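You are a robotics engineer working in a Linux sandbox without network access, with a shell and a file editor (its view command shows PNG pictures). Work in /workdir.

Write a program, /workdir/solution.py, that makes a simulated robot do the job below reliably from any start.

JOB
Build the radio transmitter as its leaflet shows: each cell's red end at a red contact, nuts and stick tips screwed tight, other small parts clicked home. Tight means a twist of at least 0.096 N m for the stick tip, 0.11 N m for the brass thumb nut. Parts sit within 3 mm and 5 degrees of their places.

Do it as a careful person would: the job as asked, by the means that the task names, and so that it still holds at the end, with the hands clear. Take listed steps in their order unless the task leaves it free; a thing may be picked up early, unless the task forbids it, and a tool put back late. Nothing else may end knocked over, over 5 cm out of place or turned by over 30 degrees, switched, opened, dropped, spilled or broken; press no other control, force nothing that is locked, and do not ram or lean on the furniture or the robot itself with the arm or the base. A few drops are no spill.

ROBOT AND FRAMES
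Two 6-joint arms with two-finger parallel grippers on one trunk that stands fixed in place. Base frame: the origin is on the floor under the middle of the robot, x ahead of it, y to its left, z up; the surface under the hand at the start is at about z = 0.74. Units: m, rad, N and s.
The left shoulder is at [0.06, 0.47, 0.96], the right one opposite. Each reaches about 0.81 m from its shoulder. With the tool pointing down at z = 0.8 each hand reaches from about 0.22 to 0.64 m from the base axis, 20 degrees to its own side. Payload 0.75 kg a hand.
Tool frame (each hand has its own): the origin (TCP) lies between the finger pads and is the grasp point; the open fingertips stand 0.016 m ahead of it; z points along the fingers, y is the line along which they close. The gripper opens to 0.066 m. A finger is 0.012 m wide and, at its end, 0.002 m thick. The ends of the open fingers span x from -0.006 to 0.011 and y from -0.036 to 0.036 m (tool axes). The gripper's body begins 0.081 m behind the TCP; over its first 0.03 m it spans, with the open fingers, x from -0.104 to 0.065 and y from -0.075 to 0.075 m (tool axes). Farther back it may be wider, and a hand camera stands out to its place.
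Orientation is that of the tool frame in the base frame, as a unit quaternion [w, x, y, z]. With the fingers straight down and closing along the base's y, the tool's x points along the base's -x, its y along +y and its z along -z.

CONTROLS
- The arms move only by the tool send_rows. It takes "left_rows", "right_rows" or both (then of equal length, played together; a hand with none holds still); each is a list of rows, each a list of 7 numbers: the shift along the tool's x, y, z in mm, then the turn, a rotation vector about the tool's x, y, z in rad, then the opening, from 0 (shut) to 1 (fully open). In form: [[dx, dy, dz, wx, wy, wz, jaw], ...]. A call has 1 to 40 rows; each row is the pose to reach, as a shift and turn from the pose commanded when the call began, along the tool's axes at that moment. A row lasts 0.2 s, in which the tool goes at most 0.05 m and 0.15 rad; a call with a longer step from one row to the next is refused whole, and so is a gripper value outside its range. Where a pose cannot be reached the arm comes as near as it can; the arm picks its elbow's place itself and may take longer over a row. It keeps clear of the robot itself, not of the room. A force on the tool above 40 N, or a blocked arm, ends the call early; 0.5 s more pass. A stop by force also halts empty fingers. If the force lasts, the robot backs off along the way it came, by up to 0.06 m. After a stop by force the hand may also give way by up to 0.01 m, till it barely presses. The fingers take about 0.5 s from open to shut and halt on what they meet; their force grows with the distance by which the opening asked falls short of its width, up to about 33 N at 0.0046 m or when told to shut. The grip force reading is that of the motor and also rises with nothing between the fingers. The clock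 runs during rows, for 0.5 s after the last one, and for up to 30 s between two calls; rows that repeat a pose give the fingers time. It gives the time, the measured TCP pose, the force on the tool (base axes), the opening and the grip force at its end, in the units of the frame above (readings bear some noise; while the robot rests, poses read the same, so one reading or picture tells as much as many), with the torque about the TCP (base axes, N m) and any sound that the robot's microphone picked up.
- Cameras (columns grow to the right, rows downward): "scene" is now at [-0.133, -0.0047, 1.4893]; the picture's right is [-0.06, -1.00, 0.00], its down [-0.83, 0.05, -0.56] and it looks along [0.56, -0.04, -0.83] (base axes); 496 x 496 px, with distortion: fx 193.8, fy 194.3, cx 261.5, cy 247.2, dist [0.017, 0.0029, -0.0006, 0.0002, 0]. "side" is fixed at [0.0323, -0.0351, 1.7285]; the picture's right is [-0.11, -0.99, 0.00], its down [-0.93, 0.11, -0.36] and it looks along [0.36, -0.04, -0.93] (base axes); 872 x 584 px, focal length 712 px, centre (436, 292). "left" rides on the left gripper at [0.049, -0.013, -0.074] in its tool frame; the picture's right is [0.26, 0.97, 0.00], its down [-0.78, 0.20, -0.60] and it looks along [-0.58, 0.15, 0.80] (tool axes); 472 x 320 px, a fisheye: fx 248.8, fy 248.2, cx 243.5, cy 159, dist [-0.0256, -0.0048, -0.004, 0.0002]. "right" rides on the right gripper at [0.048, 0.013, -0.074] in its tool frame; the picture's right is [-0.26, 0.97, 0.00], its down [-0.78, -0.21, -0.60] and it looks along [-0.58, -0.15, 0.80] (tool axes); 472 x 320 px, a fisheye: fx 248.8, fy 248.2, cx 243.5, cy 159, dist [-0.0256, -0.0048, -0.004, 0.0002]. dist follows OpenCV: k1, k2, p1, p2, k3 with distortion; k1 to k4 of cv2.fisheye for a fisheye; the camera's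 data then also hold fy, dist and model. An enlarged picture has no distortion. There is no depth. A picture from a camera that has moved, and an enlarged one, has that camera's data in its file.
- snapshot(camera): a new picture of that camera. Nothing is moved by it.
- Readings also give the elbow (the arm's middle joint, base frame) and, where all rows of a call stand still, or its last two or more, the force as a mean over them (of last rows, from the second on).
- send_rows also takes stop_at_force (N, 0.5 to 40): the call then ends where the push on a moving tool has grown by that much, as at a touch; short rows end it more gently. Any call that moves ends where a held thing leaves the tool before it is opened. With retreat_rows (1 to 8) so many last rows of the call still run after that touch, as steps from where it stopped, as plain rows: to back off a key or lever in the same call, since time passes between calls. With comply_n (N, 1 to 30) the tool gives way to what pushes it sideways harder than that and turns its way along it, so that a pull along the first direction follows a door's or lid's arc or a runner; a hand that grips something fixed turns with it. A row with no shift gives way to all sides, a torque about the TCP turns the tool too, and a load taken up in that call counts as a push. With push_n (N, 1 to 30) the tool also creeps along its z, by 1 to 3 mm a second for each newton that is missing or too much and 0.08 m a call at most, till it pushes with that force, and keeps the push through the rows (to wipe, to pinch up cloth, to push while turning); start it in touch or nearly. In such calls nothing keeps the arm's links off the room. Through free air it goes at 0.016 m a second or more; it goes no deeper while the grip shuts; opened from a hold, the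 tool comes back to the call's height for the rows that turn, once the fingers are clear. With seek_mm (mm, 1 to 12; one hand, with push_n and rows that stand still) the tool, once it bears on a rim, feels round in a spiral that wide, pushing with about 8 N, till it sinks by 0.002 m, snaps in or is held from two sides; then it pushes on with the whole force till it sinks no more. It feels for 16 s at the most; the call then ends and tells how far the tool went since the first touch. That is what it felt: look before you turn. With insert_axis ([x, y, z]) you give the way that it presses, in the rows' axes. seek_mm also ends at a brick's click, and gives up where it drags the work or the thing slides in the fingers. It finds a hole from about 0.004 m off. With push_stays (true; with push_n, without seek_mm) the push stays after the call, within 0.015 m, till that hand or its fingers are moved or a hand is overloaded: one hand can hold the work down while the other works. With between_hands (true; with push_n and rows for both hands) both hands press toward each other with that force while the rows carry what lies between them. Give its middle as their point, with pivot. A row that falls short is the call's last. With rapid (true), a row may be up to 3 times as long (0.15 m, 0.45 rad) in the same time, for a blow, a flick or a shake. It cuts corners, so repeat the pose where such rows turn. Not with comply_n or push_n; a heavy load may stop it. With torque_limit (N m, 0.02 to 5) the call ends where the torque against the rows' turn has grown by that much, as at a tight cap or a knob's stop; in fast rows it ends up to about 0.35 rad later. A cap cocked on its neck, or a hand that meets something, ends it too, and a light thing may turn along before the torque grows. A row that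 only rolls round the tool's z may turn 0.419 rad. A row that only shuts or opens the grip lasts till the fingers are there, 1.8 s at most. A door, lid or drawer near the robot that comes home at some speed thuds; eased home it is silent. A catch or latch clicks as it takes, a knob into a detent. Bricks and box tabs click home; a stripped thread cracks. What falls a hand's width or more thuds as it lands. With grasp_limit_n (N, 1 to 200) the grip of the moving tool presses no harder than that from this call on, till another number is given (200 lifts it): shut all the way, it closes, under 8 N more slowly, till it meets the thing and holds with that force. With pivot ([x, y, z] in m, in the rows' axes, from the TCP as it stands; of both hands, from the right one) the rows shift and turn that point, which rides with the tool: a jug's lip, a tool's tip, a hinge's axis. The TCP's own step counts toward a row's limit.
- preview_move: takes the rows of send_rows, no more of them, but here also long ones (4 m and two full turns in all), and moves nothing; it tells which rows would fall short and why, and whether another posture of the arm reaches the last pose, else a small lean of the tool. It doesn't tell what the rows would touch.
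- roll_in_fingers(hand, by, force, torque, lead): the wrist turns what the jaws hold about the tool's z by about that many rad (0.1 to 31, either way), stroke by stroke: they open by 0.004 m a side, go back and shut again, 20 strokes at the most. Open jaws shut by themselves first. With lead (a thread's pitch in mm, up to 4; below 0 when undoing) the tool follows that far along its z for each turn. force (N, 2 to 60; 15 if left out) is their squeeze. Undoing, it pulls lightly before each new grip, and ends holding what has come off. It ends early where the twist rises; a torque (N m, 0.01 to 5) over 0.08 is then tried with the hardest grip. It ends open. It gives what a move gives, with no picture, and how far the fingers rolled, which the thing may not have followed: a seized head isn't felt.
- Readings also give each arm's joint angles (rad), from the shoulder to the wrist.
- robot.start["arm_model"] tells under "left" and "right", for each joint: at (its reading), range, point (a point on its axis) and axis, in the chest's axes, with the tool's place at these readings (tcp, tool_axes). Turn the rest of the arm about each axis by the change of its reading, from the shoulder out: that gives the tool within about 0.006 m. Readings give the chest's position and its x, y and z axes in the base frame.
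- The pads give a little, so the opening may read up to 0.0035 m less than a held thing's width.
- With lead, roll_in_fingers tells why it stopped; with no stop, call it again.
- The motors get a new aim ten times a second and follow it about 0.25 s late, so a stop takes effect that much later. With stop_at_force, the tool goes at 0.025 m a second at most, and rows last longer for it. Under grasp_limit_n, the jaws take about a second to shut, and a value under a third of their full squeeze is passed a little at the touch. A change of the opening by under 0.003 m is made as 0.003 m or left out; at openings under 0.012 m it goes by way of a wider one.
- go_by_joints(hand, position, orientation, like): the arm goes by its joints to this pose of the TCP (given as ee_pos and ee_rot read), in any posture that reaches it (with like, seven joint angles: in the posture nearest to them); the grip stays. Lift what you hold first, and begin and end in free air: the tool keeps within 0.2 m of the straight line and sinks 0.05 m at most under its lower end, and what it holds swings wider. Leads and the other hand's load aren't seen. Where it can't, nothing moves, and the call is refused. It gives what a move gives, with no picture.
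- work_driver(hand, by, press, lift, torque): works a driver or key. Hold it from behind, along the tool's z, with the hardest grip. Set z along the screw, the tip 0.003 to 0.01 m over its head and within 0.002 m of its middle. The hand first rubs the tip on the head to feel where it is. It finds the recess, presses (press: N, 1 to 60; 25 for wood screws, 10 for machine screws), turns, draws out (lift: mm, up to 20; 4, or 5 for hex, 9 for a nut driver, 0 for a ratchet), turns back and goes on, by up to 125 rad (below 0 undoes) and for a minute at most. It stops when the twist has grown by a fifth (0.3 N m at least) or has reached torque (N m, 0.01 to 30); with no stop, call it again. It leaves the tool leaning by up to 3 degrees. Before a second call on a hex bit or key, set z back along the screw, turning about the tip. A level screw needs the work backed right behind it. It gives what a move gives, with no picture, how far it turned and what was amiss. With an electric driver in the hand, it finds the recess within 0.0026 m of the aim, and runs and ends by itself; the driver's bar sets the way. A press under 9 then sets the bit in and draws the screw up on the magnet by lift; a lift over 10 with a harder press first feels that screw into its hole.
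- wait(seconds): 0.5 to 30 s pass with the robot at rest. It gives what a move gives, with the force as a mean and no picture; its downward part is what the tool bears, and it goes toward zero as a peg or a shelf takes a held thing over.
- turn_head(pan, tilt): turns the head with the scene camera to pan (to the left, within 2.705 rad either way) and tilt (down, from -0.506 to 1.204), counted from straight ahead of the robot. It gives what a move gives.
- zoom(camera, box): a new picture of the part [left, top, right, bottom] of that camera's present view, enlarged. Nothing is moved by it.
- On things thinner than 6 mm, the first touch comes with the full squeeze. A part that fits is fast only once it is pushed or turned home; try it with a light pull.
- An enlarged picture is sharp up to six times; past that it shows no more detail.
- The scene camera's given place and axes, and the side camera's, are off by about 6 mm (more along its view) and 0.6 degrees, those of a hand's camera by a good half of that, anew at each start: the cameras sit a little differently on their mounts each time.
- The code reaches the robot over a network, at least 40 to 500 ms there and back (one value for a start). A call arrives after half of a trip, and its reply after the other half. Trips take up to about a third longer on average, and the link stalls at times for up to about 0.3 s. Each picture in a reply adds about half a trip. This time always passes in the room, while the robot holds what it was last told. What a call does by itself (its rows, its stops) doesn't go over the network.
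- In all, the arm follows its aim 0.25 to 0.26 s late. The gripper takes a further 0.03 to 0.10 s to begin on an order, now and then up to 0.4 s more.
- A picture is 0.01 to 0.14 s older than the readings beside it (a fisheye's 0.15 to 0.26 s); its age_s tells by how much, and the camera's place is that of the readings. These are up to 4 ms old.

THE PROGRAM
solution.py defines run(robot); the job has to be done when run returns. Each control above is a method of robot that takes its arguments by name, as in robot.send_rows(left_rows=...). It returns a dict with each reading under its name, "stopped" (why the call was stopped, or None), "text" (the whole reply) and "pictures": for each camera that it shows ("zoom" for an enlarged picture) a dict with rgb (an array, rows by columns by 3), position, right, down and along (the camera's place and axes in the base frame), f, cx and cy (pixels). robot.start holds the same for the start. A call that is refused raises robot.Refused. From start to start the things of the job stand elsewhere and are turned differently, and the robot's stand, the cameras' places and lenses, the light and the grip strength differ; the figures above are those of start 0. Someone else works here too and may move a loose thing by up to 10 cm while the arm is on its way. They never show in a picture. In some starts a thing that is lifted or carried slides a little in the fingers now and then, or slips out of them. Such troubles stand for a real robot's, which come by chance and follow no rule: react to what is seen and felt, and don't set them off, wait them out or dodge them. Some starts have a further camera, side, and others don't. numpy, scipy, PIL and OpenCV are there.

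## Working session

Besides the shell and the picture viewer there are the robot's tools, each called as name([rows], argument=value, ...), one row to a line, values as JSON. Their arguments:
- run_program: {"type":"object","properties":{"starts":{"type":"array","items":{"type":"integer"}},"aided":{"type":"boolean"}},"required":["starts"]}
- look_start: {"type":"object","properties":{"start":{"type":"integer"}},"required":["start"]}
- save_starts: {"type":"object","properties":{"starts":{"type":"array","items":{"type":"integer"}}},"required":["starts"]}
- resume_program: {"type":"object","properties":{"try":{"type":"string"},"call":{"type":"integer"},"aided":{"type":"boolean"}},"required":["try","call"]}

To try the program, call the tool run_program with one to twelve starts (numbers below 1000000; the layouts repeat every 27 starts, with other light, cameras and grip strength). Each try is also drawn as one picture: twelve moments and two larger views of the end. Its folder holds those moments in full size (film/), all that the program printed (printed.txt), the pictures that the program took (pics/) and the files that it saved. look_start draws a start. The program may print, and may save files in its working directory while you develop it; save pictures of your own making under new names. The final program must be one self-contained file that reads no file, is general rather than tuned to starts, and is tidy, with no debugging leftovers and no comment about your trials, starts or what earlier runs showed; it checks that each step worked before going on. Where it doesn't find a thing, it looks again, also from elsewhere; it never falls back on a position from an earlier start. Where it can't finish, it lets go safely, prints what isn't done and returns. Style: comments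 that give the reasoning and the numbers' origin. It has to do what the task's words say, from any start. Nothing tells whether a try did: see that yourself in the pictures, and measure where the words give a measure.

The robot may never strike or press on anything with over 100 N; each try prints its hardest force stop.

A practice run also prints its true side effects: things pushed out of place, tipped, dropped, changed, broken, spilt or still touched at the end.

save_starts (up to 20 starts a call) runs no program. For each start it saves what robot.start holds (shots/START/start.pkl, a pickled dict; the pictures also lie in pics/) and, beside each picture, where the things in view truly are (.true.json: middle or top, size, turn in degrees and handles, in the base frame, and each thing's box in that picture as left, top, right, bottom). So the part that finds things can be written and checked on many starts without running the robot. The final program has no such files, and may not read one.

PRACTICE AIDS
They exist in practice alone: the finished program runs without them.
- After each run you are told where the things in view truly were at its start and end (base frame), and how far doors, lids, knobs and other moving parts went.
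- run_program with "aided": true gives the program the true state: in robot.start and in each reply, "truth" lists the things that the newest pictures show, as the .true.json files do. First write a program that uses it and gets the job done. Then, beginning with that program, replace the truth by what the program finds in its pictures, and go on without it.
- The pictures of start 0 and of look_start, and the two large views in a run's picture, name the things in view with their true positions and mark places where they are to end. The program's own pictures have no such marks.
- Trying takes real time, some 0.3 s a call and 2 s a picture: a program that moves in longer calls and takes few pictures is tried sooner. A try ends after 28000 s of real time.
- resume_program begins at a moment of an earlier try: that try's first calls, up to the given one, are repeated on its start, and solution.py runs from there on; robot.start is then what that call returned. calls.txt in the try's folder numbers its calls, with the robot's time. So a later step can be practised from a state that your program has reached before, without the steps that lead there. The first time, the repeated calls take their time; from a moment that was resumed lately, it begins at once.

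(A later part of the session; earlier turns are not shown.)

```bash
cd /workdir && cat src/70_skills.py src/80_job.py
```

```text
# ----------------------------------------------------------------------------------------------
# Handling one part: take it, set it down, seat it, screw it on, and check it.
# ----------------------------------------------------------------------------------------------

@dataclass
class Hold:
    """A part in a hand; G is the tool's pose in the part's frame."""
    hand: Hand
    kind: Kind
    G: np.ndarray
    width: float

    @property
    def T(self):
        return self.hand.T @ inv(self.G)

    @property
    def foot(self):
        """The point of the part that has to find its place, in the tool frame."""
        return apply(inv(self.G), self.kind.middle * (self.kind is CELL))

    @property
    def corners(self):
        return apply(inv(self.G), skin(self.kind.pieces, 15))


def roomy_opening(terrain, tools, width):
    """The widest opening of the jaws that costs nothing more at these tool poses than a narrow one."""
    openings = [min(round(width + extra), round(JAW_OPEN)) for extra in (14, 9, 5)]
    prices = [terrain.crowding(np.array(tools), hand_shape(opening)).max() for opening in openings]
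    return next(opening for opening, price in zip(openings, prices) if price <= prices[-1] + 0.15)


class Fitter(Bench):
    def __init__(self, robot):
        super().__init__(robot)
        self.hold = None

    # ---- taking and leaving ----

    def approach(self, hand, part, G, width):
        """Bring the open fingers round the part, after a last look from just above it; gives the part's pose."""
        kind, tool = part.kind, part.T @ G
        self.park(but=hand)
        hand.set_jaws(roomy_opening(self.terrain(part), [tool], width))
        above = apply(part.T, kind.corners)[:, 2].max() - apply(tool, fingers(hand.opening).points)[:, 2].min()
        self.travel(hand, shifted(tool, min(above + 14, 45) * EZ))
        hand.rest(2)
        shot = self.shot(hand, part.middle, 2 * kind.radius + 25, part)
        fit = fit_in([shot], kind.mesh, part.T, spread([1.5, 1.5, 0.4], min(3, 60 / kind.radius)))
        merit = merit_of(kind, [shot], self.ground(), fit.T)
        trace('last look', kind.name, fit.match, fit.count, merit, gap(part.T, fit.T)[:3], gap(part.T, fit.T)[3:] / DEG)
        trace.keep('last look', shots=[shot], kind=kind.name, T=part.T, found=fit.T, things=self.things(part) + [(fingers(hand.width), hand.T)])
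        if fit.match < 0.3 or merit < 0:
            raise Trouble(f'the {kind.name} has moved')
        part.T = nearest_twin(fit.T, part.T, kind.symmetry)
        if hand.settle(part.T @ G, PAD, 0.3, 1.0)[2] > 3.5:
            raise Trouble(f'the fingers are held up above the {kind.name}')

    def grip(self, hand, part, width):
        hand.set_jaws(0, 3)
        # The pads give, so the opening reads about 1.1 mm less than the part is wide.
        trace('gripped', hand.width, width)
        if abs(hand.width + 1.1 - width) > 2.5:
            raise Trouble(f'the grip on the {part.kind.name} is {hand.width:.0f} mm wide, not {width:.0f}')
        self.hold = Hold(hand, part.kind, centred(part.kind, inv(part.T) @ hand.T, width), width)
        self.loose.remove(part)

    def take(self, hand, part, G, width):
        self.approach(hand, part, G, width)
        self.grip(hand, part, width)
        hand.move(self.raised(hand, hand.T, hand.T[2, 3] + 30), 0.25)
        self.look_at_hold()

    def look_at_hold(self):
        """Find how the part sits in the fingers now, and give the picture."""
        hold = self.hold
        hand, kind = hold.hand, hold.kind
        if abs(hand.width + 1.1 - hold.width) > 3:
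            raise Trouble(f'the {kind.name} has slipped')
        hand.rest(2)
        shot = self.shot(hand, apply(hold.T, kind.middle), 2 * kind.radius + 20)
        # Between flat pads it can only slide along them and turn about the line on which they close.
        pads = pose(apply(hand.T, PAD), hand.T[:3, :3])
        carry = np.eye(6)
        carry[:3, 3:] = skew(pads[:3, 3] - hold.T[:3, 3])
        still, slid = (fit_in([shot], kind.mesh, hold.T, carry @ spread([mm, 0.4, mm], [0.8, degrees, 0.8], pads[:3, :3]) @ carry.T)
                       for mm, degrees in ((0.8, 2), (3.5, 9)))
        fit = slid if slid.match > still.match + 0.08 else still
        g = gap(hold.G, inv(fit.T) @ hand.T)
        trace('in hand', kind.name, still.match, slid.match, fit.count, g[:3], g[3:] / DEG)
        trace.keep('in hand', shots=[shot], kind=kind.name, T=hold.T, found=fit.T, things=self.things() + [(fingers(hand.width), hand.T)])
        if fit.match < 0.25:
            raise Trouble(f'the {kind.name} does not show in the fingers as it should')
        hold.G = inv(nearest_twin(fit.T, hold.T, kind.symmetry)) @ hand.T
        return shot

    def let_go(self):
        """Open and rise; the part is loose again till it is found to be seated."""
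        hold, self.hold = self.hold, None
        hand, part = hold.hand, Part(hold.kind, hold.T)
        hand.relax()
        hand.set_jaws(roomy_opening(self.terrain(), [hand.T], hold.width), 4)
        self.loose.append(part)
        hand.move(self.raised(hand, hand.T, hand.T[2, 3] + 30), 0.25)
        return part

    def put(self, T):
        """Set the held part down at T on the board."""
        hold = self.hold
        self.travel(hold.hand, shifted(T @ hold.G, 25 * EZ), hold.corners)
        self.look_at_hold()
        hold.hand.settle(T @ hold.G, hold.foot, 0, 3)
        return self.let_go()

    # ---- seating ----

    def case_as_seen(self, views, covering):
        """The case's pose as one hand's camera has it from one place, with these things before it."""
        backdrops = [Drawing(view, [(BOARD, IDENTITY)] + covering) for view in views]
        fit = align(views, self.assembly(), self.case, spread([2.5, 2.5, 0.8], [0.25, 0.25, 1.5]), backdrops)
        g = gap(self.case, fit.T)
        trace('case', fit.match, fit.count, g[:3], g[3:] / DEG)
        trace.keep('case', shots=views, mesh=self.assembly(), T=self.case, found=fit.T, things=[(BOARD, IDENTITY)] + covering)
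        return fit

    def seat(self, local):
        """Bring the held part into its place, given in the case's frame, and push it home."""
        hold = self.hold
        hand, kind = hold.hand, hold.kind
        if kind.twist:
            # It is let go only after a first stroke, which begins where the wrist has the most room.
            stroke = inv(self.case) @ widest_stroke(hand, self.terrain(), kind, self.case @ local, hold.G, hold.width)[0]
            local = stroke[0] if len(stroke) else local
        self.travel(hand, shifted(self.case @ local @ hold.G, (kind.entry + 16) * EZ), hold.corners)
        for attempt in range(4):
            views, case = [self.look_at_hold().view, hand.look(apply(self.case, local[:3, 3] / 2), 260)], self.case
            fit = self.case_as_seen(views, [(kind.mesh, hold.T), (fingers(hand.width), hand.T)])
            if fit.match > 0.45 and fit.count > 150:
                case = fit.T
                self.place_case(case)
            elif kind is not COVER:
                raise Trouble('the case is not where it was')
            if self.push_home(case @ local):
                if kind.twist and len(stroke) > 1:
                    tools = pose(EZ * (hold.T - case @ local)[2, 3]) @ case @ stroke @ hold.G
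                    for k in range(1, len(tools), 4):
                        self.turn(hand, tools[k:k + 4], 3)
                return
            hand.move(shifted(hand.T, 16 * EZ), 0.25)
        raise Trouble(f'the {kind.name} does not go in')

    def push_home(self, target):
        """From above, down by feel. False if the part stays on the rim."""
        hold = self.hold
        hand, kind, tool = hold.hand, hold.kind, target @ hold.G

        def height():
            return (apply(hand.T, hold.foot) - apply(tool, hold.foot))[2]

        def state(tag):
            trace(tag, apply(hand.T, hold.foot) - apply(tool, hold.foot), gap(tool, hand.T)[3:] / DEG, hand.force, hand.width)

        hand.clicked = False
        hand.settle(tool, hold.foot, kind.entry + 2.5, 0.6)
        for _ in range(30):
            if hand.bears or height() < -3:
                break
            hand.inch(tool, hold.foot, 1.5)
            state('sink')
        if height() > kind.entry - 1.5:
            return False
        for force in (8, 11, 14, 17, 20) if kind.clicks else ():
            if hand.clicked:
                break
            hand.move(shifted(tool, (height() - 0.5) * EZ), load=-force * EZ, hold=2)
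            state(f'push {force}')
        return True

    # ---- screwing ----

    def best_stroke(self, part, upright):
        """The hand, the grip and the run of poses that screw a part on with the least ado."""
        grips, terrain, found = grips_of(part.kind), self.terrain(part), []
        for hand, k in itertools.product(self.hands, np.flatnonzero(grips.G[:, 2, 2] < -0.6)):
            poses, price = widest_stroke(hand, terrain, part.kind, upright, grips.G[k], grips.width[k])
            found.append((price + 2 * grips.price[k] + 16 / max(len(poses) - 1, 0.1), hand, grips.G[k], poses))
        best = min(found, key=lambda f: f[0])
        trace('stroke', best[0], best[1].side, best[2][:3, 2], len(best[3]))
        return best[1:]

    def turn(self, hand, tools, load):
        """Lead the gripped part through these tool poses; gives the twist (N m) at the end."""
        hand.follow([hand.model.joints(T) for T in tools], load=-load * EZ, hold=1)
        twist = -hand.torque @ forward(hand.q)[:3, 2]
        trace('turn', len(tools), twist, 9 * (hand.aim[5] - hand.q[5]), apply(hand.T, PAD) - apply(tools[-1], PAD), hand.force, hand.width)
        return twist

    def screw(self, part, seat, strokes):
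        kind, width = part.kind, part.kind.pinches[0][2]
        hand, G, poses = self.best_stroke(part, pose(part.T[:3, 3]))
        part.T = poses[0]
        self.approach(hand, part, G, width)
        opening, shift = hand.opening, part.T[:3, 3] - poses[0, :3, 3]
        for stroke in range(strokes):
            tools = pose(shift) @ poses @ G
            hand.set_jaws(0, 3)
            for k in range(1, len(tools), 4):
                self.turn(hand, tools[k:k + 4], 0)
            hand.relax()
            hand.set_jaws(opening, 3)
            hand.follow([hand.model.joints(shifted(T, 6 * EZ)) for T in tools[::-1]])
            hand.rest(2)
            fit = self.case_as_seen([hand.look(apply(self.case, seat[:3, 3] / 2), 260)], [(kind.mesh, part.T), (fingers(hand.width), hand.T)])
            self.place_case(fit.T)
            shot = self.shot(hand, part.middle, 2 * kind.radius + 25, part)
            part.T = fit_in([shot], kind.mesh, pose((*(fit.T @ seat)[:2, 3], part.T[2, 3]), part.T[:3, :3]), spread([0.5, 0.5, 1], 0.5)).T
            trace('height', (inv(fit.T) @ part.T)[:3, 3])
            trace.mark('stroke')
            shift = part.T[:3, 3] - poses[0, :3, 3]
            hand.settle(pose(shift) @ poses[0] @ G, PAD, 0.3, 1.0)
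        hand.move(self.raised(hand, hand.T, hand.T[2, 3] + 30), 0.25)

    # ---- checking ----

    def examine(self, part, hand, seat):
        """The part's pose in the case's frame, from two sides, each time measured against the case itself."""
        kind, shots = part.kind, []
        for _ in range(2):
            self.go_to_view(hand, self.terrain(part), part.middle, min(kind.radius, 30), [s.view for s in shots], 165 + 0.4 * kind.radius)
            views = [hand.look(part.middle, 2 * kind.radius + 45), hand.look(apply(self.case, seat[:3, 3] / 2), 260)]
            fit = self.case_as_seen(views, [(kind.mesh, part.T), (fingers(hand.width), hand.T)])
            if fit.match > 0.45 and fit.count > 150:
                if not shots:
                    self.place_case(fit.T)
                views[0].T = self.case @ inv(fit.T) @ views[0].T
            shots.append(Shot(views[0], Drawing(views[0], self.things(part) + [(fingers(hand.width), hand.T)])))
        fits = [fit_in(shots, kind.mesh, T, spread([1, 1, 2.5], min(2, 60 / kind.radius)), 0.3)
                for T in (part.T, nearest_twin(self.case @ seat, part.T, kind.symmetry))]
        fit = max(fits, key=lambda f: f.match)
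        local = inv(self.case) @ fit.T
        g = gap(nearest_twin(seat, local, kind.symmetry), local)
        trace('examined', kind.name, [round(float(f.match), 2) for f in fits], fit.count, g[:3], g[3:] / DEG)
        trace.keep('examined', shots=shots, kind=kind.name, T=part.T, found=fit.T, things=self.things(part))
        part.T = fit.T
        return local if fit.match > 0.35 else None


def centred(kind, G, width):
    """The grip G as the closing pads leave it: square to the faces that they meet, with the part midway."""
    grips = grips_of(kind)
    candidates = (twins(kind, 72)[:, None] @ grips.G[grips.width == width]).reshape(-1, 4, 4)
    like = candidates[np.argmax(np.einsum('nij,ij->n', candidates[:, :3, :3], G[:3, :3]))]
    R = swing(G[:3, 1], like[:3, 1]) @ G[:3, :3]
    pad = apply(G, PAD)
    return pose(pad - R[:, 1] * (R[:, 1] @ (pad - like[:3, 3])) - R @ PAD, R)
# ----------------------------------------------------------------------------------------------
# The job.
# ----------------------------------------------------------------------------------------------

class Job(Fitter):
    def prepare(self):
        frame = self.find_board()
        for hand in self.hands:
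            hand.model = Calibration(hand.side, inv(frame) @ pose(SHOULDERS[hand.side]))
        self.overview()
        for hand in self.hands:
            self.calibrate(hand, frame)

    def free_seats(self, kind):
        return [seat for seat in kind.seats
                if not any(part.kind is kind and np.linalg.norm(part.T[:3, 3] - seat[:3, 3]) < 10 for part in self.fitted)]

    def hardship(self, part, extra=()):
        """How hard a part is to take: the least price, lowered by every other grip that is nearly as good."""
        prices = taking_prices(self.hands, self.terrain(part, extra), part.kind, part.T)[1].min(1)
        return -0.5 * np.log(np.exp(-prices / 0.5).sum() + 1e-6)

    def hemmed_in(self, part, seat):
        """The loose parts that would be hard to take once this one is in that seat."""
        target = self.case @ seat
        near = [other for other in self.loose
                if other is not part and np.linalg.norm(other.middle - target[:3, 3]) < 140 + part.kind.radius]
        return [other for other in near if self.hardship(other, [(part.kind.mesh, target)]) > max(self.hardship(other) + 0.5, 1)]

    def carry(self, part, plan, hand):
        """Take the part one step along the plan; gives it where it is set down, or None if it is held for its seat."""
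        kind = part.kind
        if not self.measure(part, hand):
            self.loose.remove(part)
            raise Trouble(f'the {kind.name} is not where it seemed to be')
        price, hand, part.T, G, width = plan.best_grip(part.T, self.terrain(part), self.rng)
        trace('grip', price, hand.side, (part.T @ G)[:3, 3], (part.T @ G)[:3, 2], width)
        if not np.isfinite(price):
            raise Trouble(f'there is no way to take the {kind.name}')
        self.take(hand, part, G, width)
        price, T, is_seat = plan.best_release(self.hold, G)
        trace('release', price, is_seat, T[:3, 3], T[:3, 2], (T @ self.hold.G)[:3, 2])
        if is_seat:
            trace.mark('seat')
            self.seat(inv(self.case) @ T)
            return self.let_go(), hand, True
        return self.put(T), hand, False

    def fit_one(self, kind):
        """Find a loose part of this kind and bring it to a free seat."""
        self.overview()
        trace.mark(kind.name)
        options = []
        for part, seat in itertools.product([part for part in self.loose if part.kind is kind], self.free_seats(kind)):
            plan, hemmed = Plan(self.hands, self.terrain(part), kind, self.case @ seat), self.hemmed_in(part, seat)
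            price, hand = plan.best_grip(part.T, self.terrain(part), self.rng)[:2]
            options.append((price + 3 * len(hemmed), hand, part, seat, plan, hemmed))
        if not options:
            raise Trouble(f'no {kind.name} is to be seen')
        trace('options', [(round(float(o[0]), 2), o[1].side, o[2].middle.round().tolist(), round(o[3][1, 3]), len(o[5])) for o in options])
        _, hand, part, seat, plan, hemmed = min(options, key=lambda option: option[0])
        for other in hemmed[:1]:
            plan = Plan(self.hands, self.terrain(other, [(kind.mesh, self.case @ seat)]), other.kind,
                        self.case @ self.free_seats(other.kind)[0])
            plan.bar_seat()
            self.carry(other, plan, plan.best_grip(other.T, self.terrain(other), self.rng)[1])
            return
        for _ in range(6):
            part, hand, seated = self.carry(part, plan, hand)
            if seated:
                break
            hand = plan.best_grip(part.T, self.terrain(part), self.rng)[1]
        local = self.examine(part, hand, seat)
        self.loose.remove(part)
        self.fitted.append(Part(kind, seat if local is None else local))
```

```bash
cd /workdir && cat src/60_bench.py
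```

```text
# ----------------------------------------------------------------------------------------------
# The bench: what is known to be where, how it is looked at, and how the arms get about over it.
# ----------------------------------------------------------------------------------------------

BOARD_TOP = 748.0       # the table's height, as given, and the board's thickness
# Over the table's ends, in front of the shoulders, the arms hide nothing from the head camera.
PARKED = {side: inverse(pose((275, -s * 30, 50), np.diag([-1.0, 1, -1]))) for side, s in (('left', 1), ('right', -1))}
SIGHT = unit([0, -0.3, 1])      # a hand camera looks at things in its picture's upper half, clear of the fingers
IDENTITY = np.eye(4)


@dataclass(eq=False)
class Part:
    kind: Kind
    T: np.ndarray

    @property
    def middle(self):
        return apply(self.T, self.kind.middle)


class Bench:
    def __init__(self, robot):
        self.robot, self.rng = robot, np.random.default_rng(0)
        self.hands = [Hand(robot, side) for side in SHOULDERS]
        self.case, self.fitted, self.loose = IDENTITY, [], []       # fitted parts have poses in the case's frame
        self.head = IDENTITY                                        # from the head camera's told pose to its true one

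    # ---- what is known ----

    def assembly(self):
        return Mesh(CASE.pieces + [piece.moved(part.T) for part in self.fitted for piece in part.kind.pieces])

    def place_case(self, T):
        """Note the case's pose as a camera has it; it does stand flat on the board."""
        self.case = pose(T[:3, 3] * (1, 1, 0), about_z(np.arctan2(T[1, 0], T[0, 0])))

    def things(self, without=None):
        return ([(BOARD, IDENTITY), (CASE, self.case)] + [(part.kind.mesh, self.case @ part.T) for part in self.fitted]
                + [(part.kind.mesh, part.T) for part in self.loose if part is not without])

    def terrain(self, without=None, extra=()):
        return terrain_of(self.things(without) + [(SURROUNDINGS, IDENTITY), *extra])

    def ground(self):
        """What a loose part can rest on."""
        return terrain_of(self.things()[:2 + len(self.fitted)])

    # ---- getting about ----

    def travel(self, hand, goal, load=None):
        """Straight up as far as is needed, across by the joints, and straight down. load: a held part's corners."""
        terrain = self.terrain()
        points = np.vstack([points[::2] for points, _ in hand_shape(round(hand.width))] + ([] if load is None else [load]))
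        for level in (0, 70, 100, 130, 170, 210, 260):
            ends = [self.raised(hand, T, level) for T in (hand.T, goal)]
            first, last = (hand.model.joints(T) for T in ends)
            path = np.linspace(first, last, int(np.abs(last - first).max() / 0.04) + 2)
            # The arm trails its aim and cuts corners by about a centimetre.
            crowded = terrain.crowding(np.array([hand.model.tool(q) for q in path]), [(points, [(16, 14, 1)])]).any()
            if not crowded and clear_of_trunk(path).all():
                break
        if ends[0][2, 3] > hand.T[2, 3] + 1:
            hand.move(ends[0], 0.6)
        if hand.astray:
            hand.jump(hand.aim)
        hand.follow([last])
        if ends[1][2, 3] > goal[2, 3] + 1:
            hand.move(goal, 0.6)
        trace('travel', hand.side, level, gap(goal, hand.T)[:3])

    @staticmethod
    def raised(hand, T, level):
        """T lifted to a level, and drawn towards the shoulder if it would be out of reach there."""
        if level <= T[2, 3]:
            return T
        T = shifted(T, (level - T[2, 3]) * EZ)
        wrist = wrist_of(T) - hand.model.base[:3, 3]
        return shifted(T, -unit(wrist * (1, 1, 0)) * 1.1 * max(np.linalg.norm(wrist) - MAX_REACH - 5, 0))

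    def park(self, but=None):
        for hand in self.hands:
            if hand is not but and np.abs(hand.aim - PARKED[hand.side]).max() > 0.001:
                self.travel(hand, hand.model.tool(PARKED[hand.side]))
                hand.jump(PARKED[hand.side])
                hand.set_jaws(JAW_OPEN)

    def go_to_view(self, hand, terrain, point, size, before=(), nearest=170, least_slant=28, margin=22):
        """Bring the camera to where it sees a thing of this radius well, from another side than the views before."""
        n, rng = 2500, self.rng
        slant = rng.uniform(0, 50 * DEG, n)
        towards = about_z(rng.uniform(0, 2 * np.pi, n)) @ about_y(slant)
        eyes = point + rng.uniform(nearest, nearest + 70, n)[:, None] * towards[..., 2]
        tools = pose(eyes, towards @ about_z(rng.uniform(0, 2 * np.pi, n)) @ swing(SIGHT, -EZ)) @ inv(hand.model.mount)
        # From straight above the hand would shade the thing, and its top would glare.
        price = awkwardness(hand, tools) + 2 * ramp(slant, least_slant * DEG, (least_slant - 25) * DEG)
        price += np.linalg.norm(eyes - point, axis=1) / 200
        for view in before:
            price += 1.5 * ramp(towards[..., 2] @ unit(view.T[:3, 3] - point), np.cos(60 * DEG), 1)
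            price += 0.2 * (tools[:, :3, :3] @ hand.model.mount[:3, 0]) @ view.T[:3, 0] / len(before)
        some = np.flatnonzero(np.isfinite(price))
        for offset in size * np.array([EX, -EX, EY, -EY]) / 2:
            line = point + offset + np.arange(size, 140, 3)[:, None] * towards[some, None, :, 2]
            price[some] += 0.8 * (terrain.under(line) > line[..., 2]).any(1)
        points = np.vstack([points[::4] for points, _ in hand_shape(round(JAW_OPEN))])
        price[some] += terrain.crowding(tools[some], [(points, [(margin, margin, np.inf)])])
        if not np.isfinite(price.min()):
            raise Trouble(f'the {hand.side} camera cannot get a view')
        self.park(but=hand)
        self.travel(hand, tools[price.argmin()])
        hand.rest(2)

    def shot(self, hand, point, span, without=None):
        view = hand.look(point, span)
        return Shot(view, Drawing(view, self.things(without) + [(fingers(hand.width), hand.T)]))

    # ---- the head camera ----

    def zoom_on(self, lens, xs, ys):
        """An enlarged picture of a patch of the bench; lens is any picture taken from the head's present place."""
        pixels = view_of(lens, self.head @ camera_pose(lens)).project(list(itertools.product(xs, ys, (0, 60))))
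        size = np.array(lens['rgb'].shape[1::-1])
        half = np.clip(np.ptp(pixels, axis=0).max() / 2, size[0] / 12, size.min() / 2)
        middle = np.clip((pixels.min(0) + pixels.max(0)) / 2, half, size - half)
        picture = self.robot.zoom(camera='scene', box=[float(v) for v in (*(middle - half), *(middle + half))])['pictures']['zoom']
        return view_of(picture, self.head @ camera_pose(picture))

    def panorama(self):
        tiles = [self.zoom_on(self.lens, (-260, 180), (y - 135, y + 135)) for y in (-230, 0, 230)]
        return mosaic(tiles, np.array([-60.0, 0, 0]), (1100, 560))

    def find_board(self):
        """Sets the bench frame from the dark case on the grey board, and places the head camera by their edges."""
        for hand in self.hands:
            hand.jump(PARKED[hand.side])
        mesh = Mesh(BOARD.pieces + CASE.pieces)
        for pan, tilt in ((0, 0.95), (0, 0.8), (0.3, 0.95), (-0.3, 0.95)):
            self.robot.turn_head(pan=pan, tilt=tilt)
            self.lens = self.robot.snapshot(camera='scene')['pictures']['scene']
            self.head = pose((0, 0, -BOARD_TOP))
            view = self.zoom_on(self.lens, (100, 850), (-550, 550))
            self.head = inv(match_from_above(view, mesh)) @ self.head
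            view = self.panorama()
            told = inv(self.head) @ view.T
            for doubt in (spread([12, 12, 8], 1.5), spread(2, 0.3)):
                fit = align([view], mesh, IDENTITY, doubt)
                view.T = inv(fit.T) @ view.T
            trace('board', fit.match, fit.count)
            if fit.match > 0.45:
                self.head = view.T @ inv(told)
                # The board is level and at a known height, whatever the head's told pose makes of it.
                origin = apply(inv(self.head), np.zeros(3))
                origin += (origin - told[:3, 3]) * (BOARD_TOP - origin[2]) / (origin[2] - told[2, 3])
                return pose(origin, about_z(-np.arctan2(self.head[1, 0], self.head[0, 0])))
        raise Trouble('the board and the case are not to be seen')

    # ---- calibration ----

    def calibrate(self, hand, frame):
        """Measure the arm on the case from many sides; till then it may be 2 cm from where it reads."""
        hand.model = Calibration(hand.side, inv(frame) @ pose(SHOULDERS[hand.side]))
        mesh, views, middle = Mesh(BOARD.pieces + CASE.pieces), [], np.array([0, 0, 15.0])
        for attempt in range(20):
            known = len(hand.model.sightings)
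            # Every third view takes in the holders too, which steadies the arm's figures far from the case.
            aside = np.array([-100, 110 if hand.side == 'left' else -110, 0]) * (known % 3 == 2)
            self.go_to_view(hand, self.terrain(), middle + aside, 60, views, 195, 15, 50 if known < 2 else 30)
            view = hand.look(middle + 0.6 * aside, 330 if aside.any() else 240)
            doubt = hand.model.camera_doubt(hand.q)
            for shape, cov, seek in ((CASE, doubt, True), (mesh, spread(3, 1), False)):
                others = [(part.kind.mesh, part.T) for part in self.loose] + [(BOARD, IDENTITY)] * seek
                backdrop = Drawing(view, others + [(fingers(hand.width), view.T @ inv(hand.model.mount))])
                fit = place_camera(view, shape, cov, backdrop, seek)
                view.T = fit.T
            trace('calib', hand.side, fit.match, fit.count, gap(hand.T @ hand.model.mount, fit.T)[:3])
            if fit.match > 0.55:
                hand.model.learn(hand.q, fit.T, fit.cov)
                views.append(view)
            if len(views) == 10:
                return
        raise Trouble(f'the {hand.side} camera does not make out the case')

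    # ---- finding loose parts ----

    def missing(self, kind):
        return len(kind.seats) - sum(part.kind is kind for part in self.fitted)

    def overview(self):
        """With the arms aside, find the case and all loose parts anew in the head camera."""
        self.park()
        view, mesh = self.panorama(), self.assembly()
        backdrop = Drawing(view, [(BOARD, IDENTITY)])
        fit = align([view], mesh, self.case, spread([3, 3, 0.3], [0.1, 0.1, 2]), [backdrop])
        if fit.match < 0.45:
            found = align([view], mesh, match_from_above(view, mesh, 40), spread([8, 8, 0.3], [0.1, 0.1, 4]), [backdrop])
            fit = max(fit, found, key=lambda f: f.match)
        trace('overview case', fit.match, gap(self.case, fit.T))
        if np.abs(apply(fit.T, CASE.points) - apply(self.case, CASE.points)).max() > 3 and fit.match > 0.45:
            self.place_case(fit.T)
        self.take_stock(view)
        trace.keep('overview', view=view, things=self.things())

    def take_stock(self, view, kinds=(COVER, CELL, RADIO, DISPLAY, STICK, AERIAL, KNOB, NUT, TIP), extra=()):
        """Bring the list of loose parts up to date from one view; large parts first, as they hide small ones."""
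        ground, before = self.ground(), self.loose
        self.loose = [part for part in before if part.kind not in kinds]
        shot = Shot(view, Drawing(view, self.things() + list(extra)))
        for kind in kinds:
            wanted = self.missing(kind)
            # A part that is merely hidden scores nothing either way, and stays on the list.
            found = [(merit_of(kind, [shot], ground, part.T) + 0.75, part) for part in before if part.kind is kind]
            if sum(score > 1.15 for score, _ in found) < wanted:
                trials = [(spot, None) for spot in colour_spots(view, shot.maps, shot.backdrop, ground, kind)[:wanted + 3]]
                for spot, guess in trials + [(apply(AERIAL_HOLDER, kind.middle), AERIAL_HOLDER)] * (kind is AERIAL):
                    poses = colour_poses(kind, [shot.evidence(kind, spot)], ground, spot, guess)
                    if merit_of(kind, [shot], ground, poses[0]) > 0.05:
                        score, T = max((sharpened(kind, [shot], ground, T) for T in poses), key=lambda f: f[0])
                        # From the head, an aerial in its holder has the outline of one that lies behind it.
                        found.append((score + 0.4 * (guess is not None and score > 0.6), Part(kind, T)))
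            trace('stock', kind.name, [(round(float(m), 2), p.middle.round().tolist()) for m, p in found])
            kept = []
            for score, part in sorted(found, key=lambda f: -f[0]):
                if score > 0.6 and len(kept) < wanted and all(np.linalg.norm(part.middle - p.middle) > kind.radius for p in kept):
                    kept.append(part)
            self.loose += kept
            shot.backdrop = Drawing(view, [(kind.mesh, part.T) for part in kept], shot.backdrop)

    def measure(self, part, hand):
        """Sets the part's exact pose from two to four sides with a hand camera; False if it is not there."""
        kind, ground, terrain, shots = part.kind, self.ground(), self.terrain(part), []
        for count in range(1, 5):
            self.go_to_view(hand, terrain, part.middle, min(kind.radius, 30), [s.view for s in shots], 165 + 0.4 * kind.radius)
            shots.append(self.shot(hand, part.middle, 2 * kind.radius + 55, part))
            if count > 1:
                T, score, lead = pose_from(kind, shots, ground, part.T)
                trace.keep('measure', kind=kind.name, shots=shots, T=part.T, found=T, things=self.things(part), side=hand.side)
                trace('measure', kind.name, count, score, lead, apply(T, kind.middle), T[:3, 2])
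                if score > (1.1, 0.9, 0.7)[count - 2] and lead >= (0.25, 0.12, 0)[count - 2]:
                    part.T = T
                    return True
                if score < 0.35:
                    break
        return False


@functools.cache
def fingers_at(opening):
    return Mesh(finger_pieces(opening))


def fingers(opening):
    return fingers_at(round(opening * 2) / 2)


def match_from_above(view, mesh, turn=12):
    """The rough pose of a large thing lying on the level z = 0, by its light and dark, within turn degrees."""
    def from_above(image, middle, half, yaw=0.0):
        steps = [np.arange(-h, h + 1, 4.0) for h in half]
        points = np.stack([*np.meshgrid(*steps, indexing='ij'), np.zeros((len(steps[0]), len(steps[1])))], -1)
        return tone(sample(image, view.project(apply(pose(middle, about_z(yaw)), points))))

    middle, half = view.on_level(view.centre, 0), 4 * np.ceil(np.abs(mesh.points[:, :2]).max(0) / 4 + 4)
    template = from_above(cv2.GaussianBlur(Drawing(view, [(mesh, pose(middle))]).rgb, (0, 0), 1.5), middle, half)
    found = []
    for yaw in np.arange(-turn, turn + 1, 2) * DEG:
        scores = cv2.matchTemplate(from_above(cv2.GaussianBlur(view.smooth, (0, 0), 1.5), middle, half + 200, yaw),
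                                   template, cv2.TM_CCOEFF_NORMED)
        offset = 4.0 * np.array(np.unravel_index(scores.argmax(), scores.shape)) - 200
        found.append((scores.max(), pose(middle, about_z(yaw)) @ pose((*offset, 0))))
    trace('from above', max(f[0] for f in found))
    return max(found, key=lambda f: f[0])[1]
```

```bash
cd /workdir && cat src/50_planning.py
```

```text
# ----------------------------------------------------------------------------------------------
# Planning: every way to hold a part has a price at every place, infinite where the hand can't be.
# A price of 1 is about the risk of setting a part down and taking it up once more.
# ----------------------------------------------------------------------------------------------

MAX_REACH = 590.0       # of the wrist from the shoulder; the arm is straight, and wild, at 606


def skin(pieces, spacing, low=-np.inf, high=np.inf):
    """Points about spacing apart on the sides of some pieces, between two heights."""
    points = []
    for piece in pieces:
        for share in np.linspace(0, 1, int(np.ptp([piece.low[0, 2], piece.high[0, 2]]) / spacing) + 2):
            section = piece.low + share * (piece.high - piece.low)
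            for a, b in zip(section, np.roll(section, -1, 0)):
                points.append(np.linspace(a, b, int(np.linalg.norm(b - a) / spacing) + 1, endpoint=False))
    points = np.vstack(points)
    return points[(points[:, 2] >= low) & (points[:, 2] <= high)]


# The gripper's rail, motor housing, camera and wrist in the tool frame, as seen and as described.
BODY = skin([block(0, 0, 50, 150, -111, -81, 'black'), block(-64, 0, 80, 70, -140, -81, 'black'),
             block(45, 0, 40, 56, -111, -62, 'black'), block(0, 0, 90, 90, -245, -140, 'black')], 17)


@functools.cache
def hand_shape(opening):
    """Points on the hand in three groups, each with its margins: (sideways, above, price if it is less)."""
    fingers = finger_pieces(opening)
    return ((BODY, ((8, 4, np.inf), (16, 9, 0.3))),
            (skin(fingers, 8, high=-8), ((2, 2, np.inf), (4, 3, 0.4), (8, 5, 0.2))),
            (skin(fingers, 3, low=-8), ((1, 0.4, np.inf), (2, 1.5, 0.4), (4, 2.5, 0.25), (8, 0.4, 0.1))))


class Terrain:
    """The height of some things [(mesh, pose)] over every square mm of the table."""

    SKY = View(np.zeros((1120, 680, 3), np.uint8), 1e5, 340, 560, pose(1e5 * EZ, np.diag([1.0, -1, -1])))

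    def __init__(self, things):
        nearness = Drawing(self.SKY, things).nearness.astype(float)
        self.widened = {0: np.where(nearness > 0, 1e5 - 1 / np.maximum(nearness, 1e-9), TABLE).astype(np.float32)}

    @staticmethod
    def cells(points):
        return (np.clip((560.5 - points[..., 1]).astype(np.int32), 0, 1119),
                np.clip((340.5 + points[..., 0]).astype(np.int32), 0, 679))

    def under(self, points, margin=0):
        """The greatest height within margin mm of each point; the least for a margin below 0."""
        if margin not in self.widened:
            disc = cv2.getStructuringElement(cv2.MORPH_ELLIPSE, (2 * abs(margin) + 1,) * 2)
            self.widened[margin] = (cv2.dilate if margin > 0 else cv2.erode)(self.widened[0], disc)
        return self.widened[margin][self.cells(points)]

    def crowding(self, tools, shape):
        """The price of each tool pose for how near it brings a shape (as of hand_shape) to anything."""
        price = np.zeros(len(tools))
        for points, margins in shape:
            alive = np.flatnonzero(np.isfinite(price))
            for some in np.array_split(alive, len(alive) // 1000 + 1):
                T = tools[some].astype(np.float32)
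                world = points.astype(np.float32) @ T[:, :3, :3].transpose(0, 2, 1) + T[:, None, :3, 3]
                for sideways, above, fine in margins:
                    price[some] += np.where((world[..., 2] - self.under(world, sideways)).min(1) < above, fine, 0)
        return price


def terrain_of(things):
    return remembered_terrain(tuple((mesh, T.tobytes()) for mesh, T in things))


@functools.lru_cache(6)
def remembered_terrain(things):
    return Terrain([(mesh, np.frombuffer(T).reshape(4, 4)) for mesh, T in things])


def awkwardness(hand, tools):
    """The price of each tool pose for the arm: stretched, folded, or with the wrist near a limit or straight."""
    own = inv(hand.model.base) @ tools
    q, wrist = inverse(own) - hand.model.x[:6], wrist_of(own)
    reach = np.linalg.norm(wrist, axis=-1)
    able = ((reach < MAX_REACH) & (np.hypot(wrist[..., 0], wrist[..., 1]) > 210) & (np.abs(q[..., 3]) < 2)
            & (q[..., 4] > 0.3) & (q[..., 4] < 2.1) & (np.abs(q[..., 5]) < 2.85) & clear_of_trunk(q))
    return np.where(able, ramp(reach, 550, MAX_REACH) ** 2 + 0.6 * ramp(q[..., 4], 0.65, 0.3)
                    + 0.3 * ramp(np.abs(q[..., 5]), 2.4, 2.85), np.inf)


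def twins(kind, round_count):
    """The turns about its own z that leave a part looking the same."""
    count = kind.symmetry or round_count
    return pose(R=about_z(np.arange(count) * 2 * np.pi / count))


@dataclass
class Grips:
    """Poses G of the tool in a part's frame, each with the width between the pads and a price."""
    G: np.ndarray
    width: np.ndarray
    price: np.ndarray


@functools.cache
def grips_of(kind):
    """Each pinch from every side, both ways round, deep or with the very tips, if the hand clears the part itself."""
    found = []
    slants = np.arange(-60, 61, 5) if kind.symmetry == 1 else np.arange(0, 181, 7.5)
    for (point, axis, width, price), slant, way, (depth, shallow) in itertools.product(
            kind.pinches, slants * DEG, (1, -1), ((11, 0), (13.3, 0.25))):
        along = rot(slant * axis) @ -EZ
        R = np.c_[np.cross(way * axis, along), way * axis, along]
        G = pose(point - R @ (PAD[0], 0, depth), R)
        points = apply(G, np.vstack([points for points, _ in hand_shape(width + 3)]))
        if not kind.mesh.contains(points).any():
            found.append((G, width, price + shallow))
    return Grips(*map(np.array, zip(*found)))


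def holding_prices(hands, terrain, poses, grips):
    """The price for each hand of each grip on the part at each of the poses: an array hands x poses x grips.

    The hand comes straight down with the jaws 2.5 mm wider on each side, so the pads must be about upright.
    """
    upright = -poses[:, 2, :3] @ grips.G[:, :3, 2].T
    askew = np.abs(poses[:, 2, :3] @ grips.G[:, :3, 1].T)
    rows, columns = np.nonzero((upright > np.cos(56 * DEG)) & (askew < np.sin(50 * DEG)))
    tools = poses[rows] @ grips.G[columns]
    arm = np.array([awkwardness(hand, tools) if hand else np.zeros(len(tools)) for hand in hands])
    price = grips.price[columns] + 4 * askew[rows, columns] ** 2 + (np.arccos(upright[rows, columns].clip(0, 1)) / (55 * DEG)) ** 3
    for width in np.unique(grips.width):
        some = np.flatnonzero(np.isfinite(arm).any(0) & (grips.width[columns] == width))
        price[some] += terrain.crowding(tools[some], hand_shape(round(width + 5)))
    prices = np.full((len(hands), *upright.shape), np.inf, np.float32)
    prices[:, rows, columns] = arm + price
    return prices


def taking_prices(hands, terrain, kind, T):
    """The twins of a part's pose, and the holding prices for them."""
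    if not kind.symmetry:
        T = nearest_twin(T, pose(R=swing(EZ, T[:3, 2]) @ about_z(np.arctan2(T[1, 2], T[0, 2]))), 0)
    poses = T @ twins(kind, 36)
    return poses, holding_prices(hands, terrain, poses, grips_of(kind))


def free_spots(terrain, kind):
    """Places spread over the bare board that have room for the part, and a price for the lack of more."""
    spots = np.array([(x, y, 0.0) for x in range(-180, 80, 5) for y in range(-270, 280, 5)])
    room = cv2.distanceTransform((terrain.widened[0] < 0.5).astype(np.uint8), cv2.DIST_L2, 5)[terrain.cells(spots)]
    inset = np.minimum(spots[:, 0] - BOARD_X[0], BOARD_Y[1] - np.abs(spots[:, 1]))
    room = np.minimum(room - 0.9 * kind.radius, 2 * (inset - min(0.6 * kind.radius + 10, 60)))
    # Near the front and the middle both hands reach, from all sides.
    price = 0.6 * ramp(room, 40, 0) + 0.001 * np.hypot(spots[:, 0] + 150, spots[:, 1] - 20)
    chosen = []
    for k in np.argsort(price):
        if room[k] > 0 and len(chosen) < 12 and all(np.hypot(*(spots[k] - spots[j])[:2]) > 55 for j in chosen):
            chosen.append(k)
    return spots[chosen], price[chosen]


class Plan:
    """The cheapest way for a part to a seat, from any grip: at once, or by way of rests on the board."""

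    def __init__(self, hands, terrain, kind, seat):
        self.hands, self.terrain, self.kind, self.grips = hands, terrain, kind, grips_of(kind)
        self.poses = seat @ twins(kind, 36)
        self.seats, self.rested = len(self.poses), False
        # Seating is the delicate step, so what is awkward there counts double.
        self.weight, self.remaining = np.full(self.seats, 2.0), np.zeros(self.seats)
        self.onward = 2 * holding_prices(hands, terrain, self.poses, self.grips).min(1)
        self.least = self.onward.min()

    def add_rests(self, aside=False):
        """Take in the ways to set the part down on the board, and find what remains to be paid from each."""
        kind, self.rested = self.kind, True
        spots, tightness = free_spots(self.terrain, kind)
        # A part that is let go a little aslant falls upright, which saves the wrist that much of a turn.
        aslant = [(0, kind.rights), (0, -kind.rights)] if kind.rights else []
        if kind.symmetry == 2:
            aslant += [(b, a) for a, b in aslant]
        turns = Rotation.from_euler('xy', kind.rests + aslant, degrees=True).as_matrix()
        rests = pose([-turn @ kind.middle * (1, 1, 0) - EZ * (kind.corners @ turn[2]).min() for turn in turns], turns)
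        yaws = pose(R=about_z(np.arange(0, 360, 30) * DEG))
        poses = pose(spots)[:, None, None, None] @ yaws[:, None] @ rests[:, None, None] @ twins(kind, 2)
        shape, poses = poses.shape[:4], poses.reshape(-1, 4, 4)
        prices = holding_prices(self.hands, self.terrain, poses, self.grips)
        for _ in range(3):
            onward = (prices + self.onward[:, None]).min((0, 2)).reshape(shape).min(3)
            # A part turns a little as it is let go, so a rest is the better for good neighbours.
            onward = np.mean([np.clip(np.roll(onward, k, 2), onward, onward + 2) for k in (-1, 0, 0, 1)], axis=0)
            if not kind.symmetry:
                standing = np.abs(turns[:, 2, 2]) > 0.999
                onward[:, standing] = onward[:, standing].min(2, keepdims=True)
            onward[:, len(kind.rests):] = onward[:, :1] + 0.15
            remaining = np.repeat(1 + onward + tightness[:, None, None], shape[3])
            by_rest = (prices + remaining[:, None]).min(1, initial=np.inf)
            self.onward = np.minimum(self.onward, by_rest)
        if aside:
            self.onward = by_rest
        self.poses, self.remaining = np.vstack([self.poses, poses]), np.r_[self.remaining, remaining]
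        self.weight = np.r_[self.weight, np.ones(len(poses))]

    def bar_seat(self):
        """Leave only the ways that end in a rest: the part is to be moved aside, not fitted."""
        self.add_rests(aside=True)
        self.remaining[:self.seats], self.least = np.inf, np.inf

    def best_grip(self, T, terrain, rng):
        """For the part at T: the price of the whole way, the hand, the twin of T that is meant, the grip and its width."""
        poses, taking = taking_prices(self.hands, terrain, self.kind, T)
        # A little chance among grips that are about as good keeps a failure from repeating itself.
        taking += 0.25 * rng.random((len(self.hands), 1, len(self.grips.G)))
        if not self.rested and (taking + self.onward[:, None]).min() > taking.min() + self.least + 1.2:
            self.add_rests()
        total = taking + self.onward[:, None]
        side, twin, grip = np.unravel_index(total.argmin(), total.shape)
        return total.min(), self.hands[side], poses[twin], self.grips.G[grip], self.grips.width[grip]

    def best_release(self, hold, meant):
        """For the part as it is held: the price of the rest of the way, its next pose, and whether that is the seat."""
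        # The margins are there to take up a grip that is a little off the one that was meant.
        off = np.linalg.norm(apply(inv(hold.G), self.kind.corners) - apply(inv(meant), self.kind.corners), axis=1).max()
        held = Grips(np.array([hold.G, meant]), np.full(2, hold.width), np.array([0, 0.1 * off ** 2 / (1 + self.kind.radius / 30)]))
        total = self.weight * holding_prices([hold.hand], self.terrain, self.poses, held)[0].min(1) + self.remaining
        if not self.rested and total.min() > self.least + 3:
            self.add_rests()
            return self.best_release(hold, meant)
        return total.min(), self.poses[total.argmin()], total.argmin() < self.seats


def widest_stroke(hand, terrain, kind, T, G, width):
    """The longest run of twins of a round part's pose, clockwise from above, through which a grip can turn it."""
    poses = T @ twins(kind, 48)[::-1]
    price = awkwardness(hand, poses @ G) + terrain.crowding(poses @ G, hand_shape(round(width + 9)))
    fine = np.tile(price < min(price.min() + 0.7, 10), 2)
    lengths = [np.argmin(np.r_[fine[k:k + 44], False]) for k in range(48)]
    run = (np.argmax(lengths) + np.arange(max(lengths))) % 48
    return poses[run], price[run].mean() if len(run) else np.inf


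def best_case_place(hands):
    """Where the case lets the hands reach all its seats best; it may move by 5 cm and 30 degrees, less a margin."""
    places = [np.eye(4)] + [pose(about_z(a * DEG) @ (40 * EX), about_z(b * DEG))
                            for a in range(135, 226, 15) for b in (0, -10, 10, -20, 20)]
    prices = np.array([0] + [5 + 3 * abs(T[1, 0]) for T in places[1:]])
    things = [(BOARD, np.eye(4)), (CASE, np.eye(4))]
    for kind in LEAFLET:
        for seat in kind.seats:
            poses, grips = seat @ twins(kind, 24), grips_of(kind)
            price = holding_prices([None], Terrain(things), poses, grips)[0]
            rows, columns = np.nonzero(price < 2.5)
            tools = np.array(places)[:, None] @ poses[rows] @ grips.G[columns]
            seating = 2 * np.min([awkwardness(hand, tools) + price[rows, columns] for hand in hands], axis=(0, 2))
            prices = prices + np.minimum(seating, 15) ** 2 / 2
            things.append((kind.mesh, seat))
    trace('case prices', np.sort(prices)[:3], prices[0])
    return places[prices.argmin()]
```

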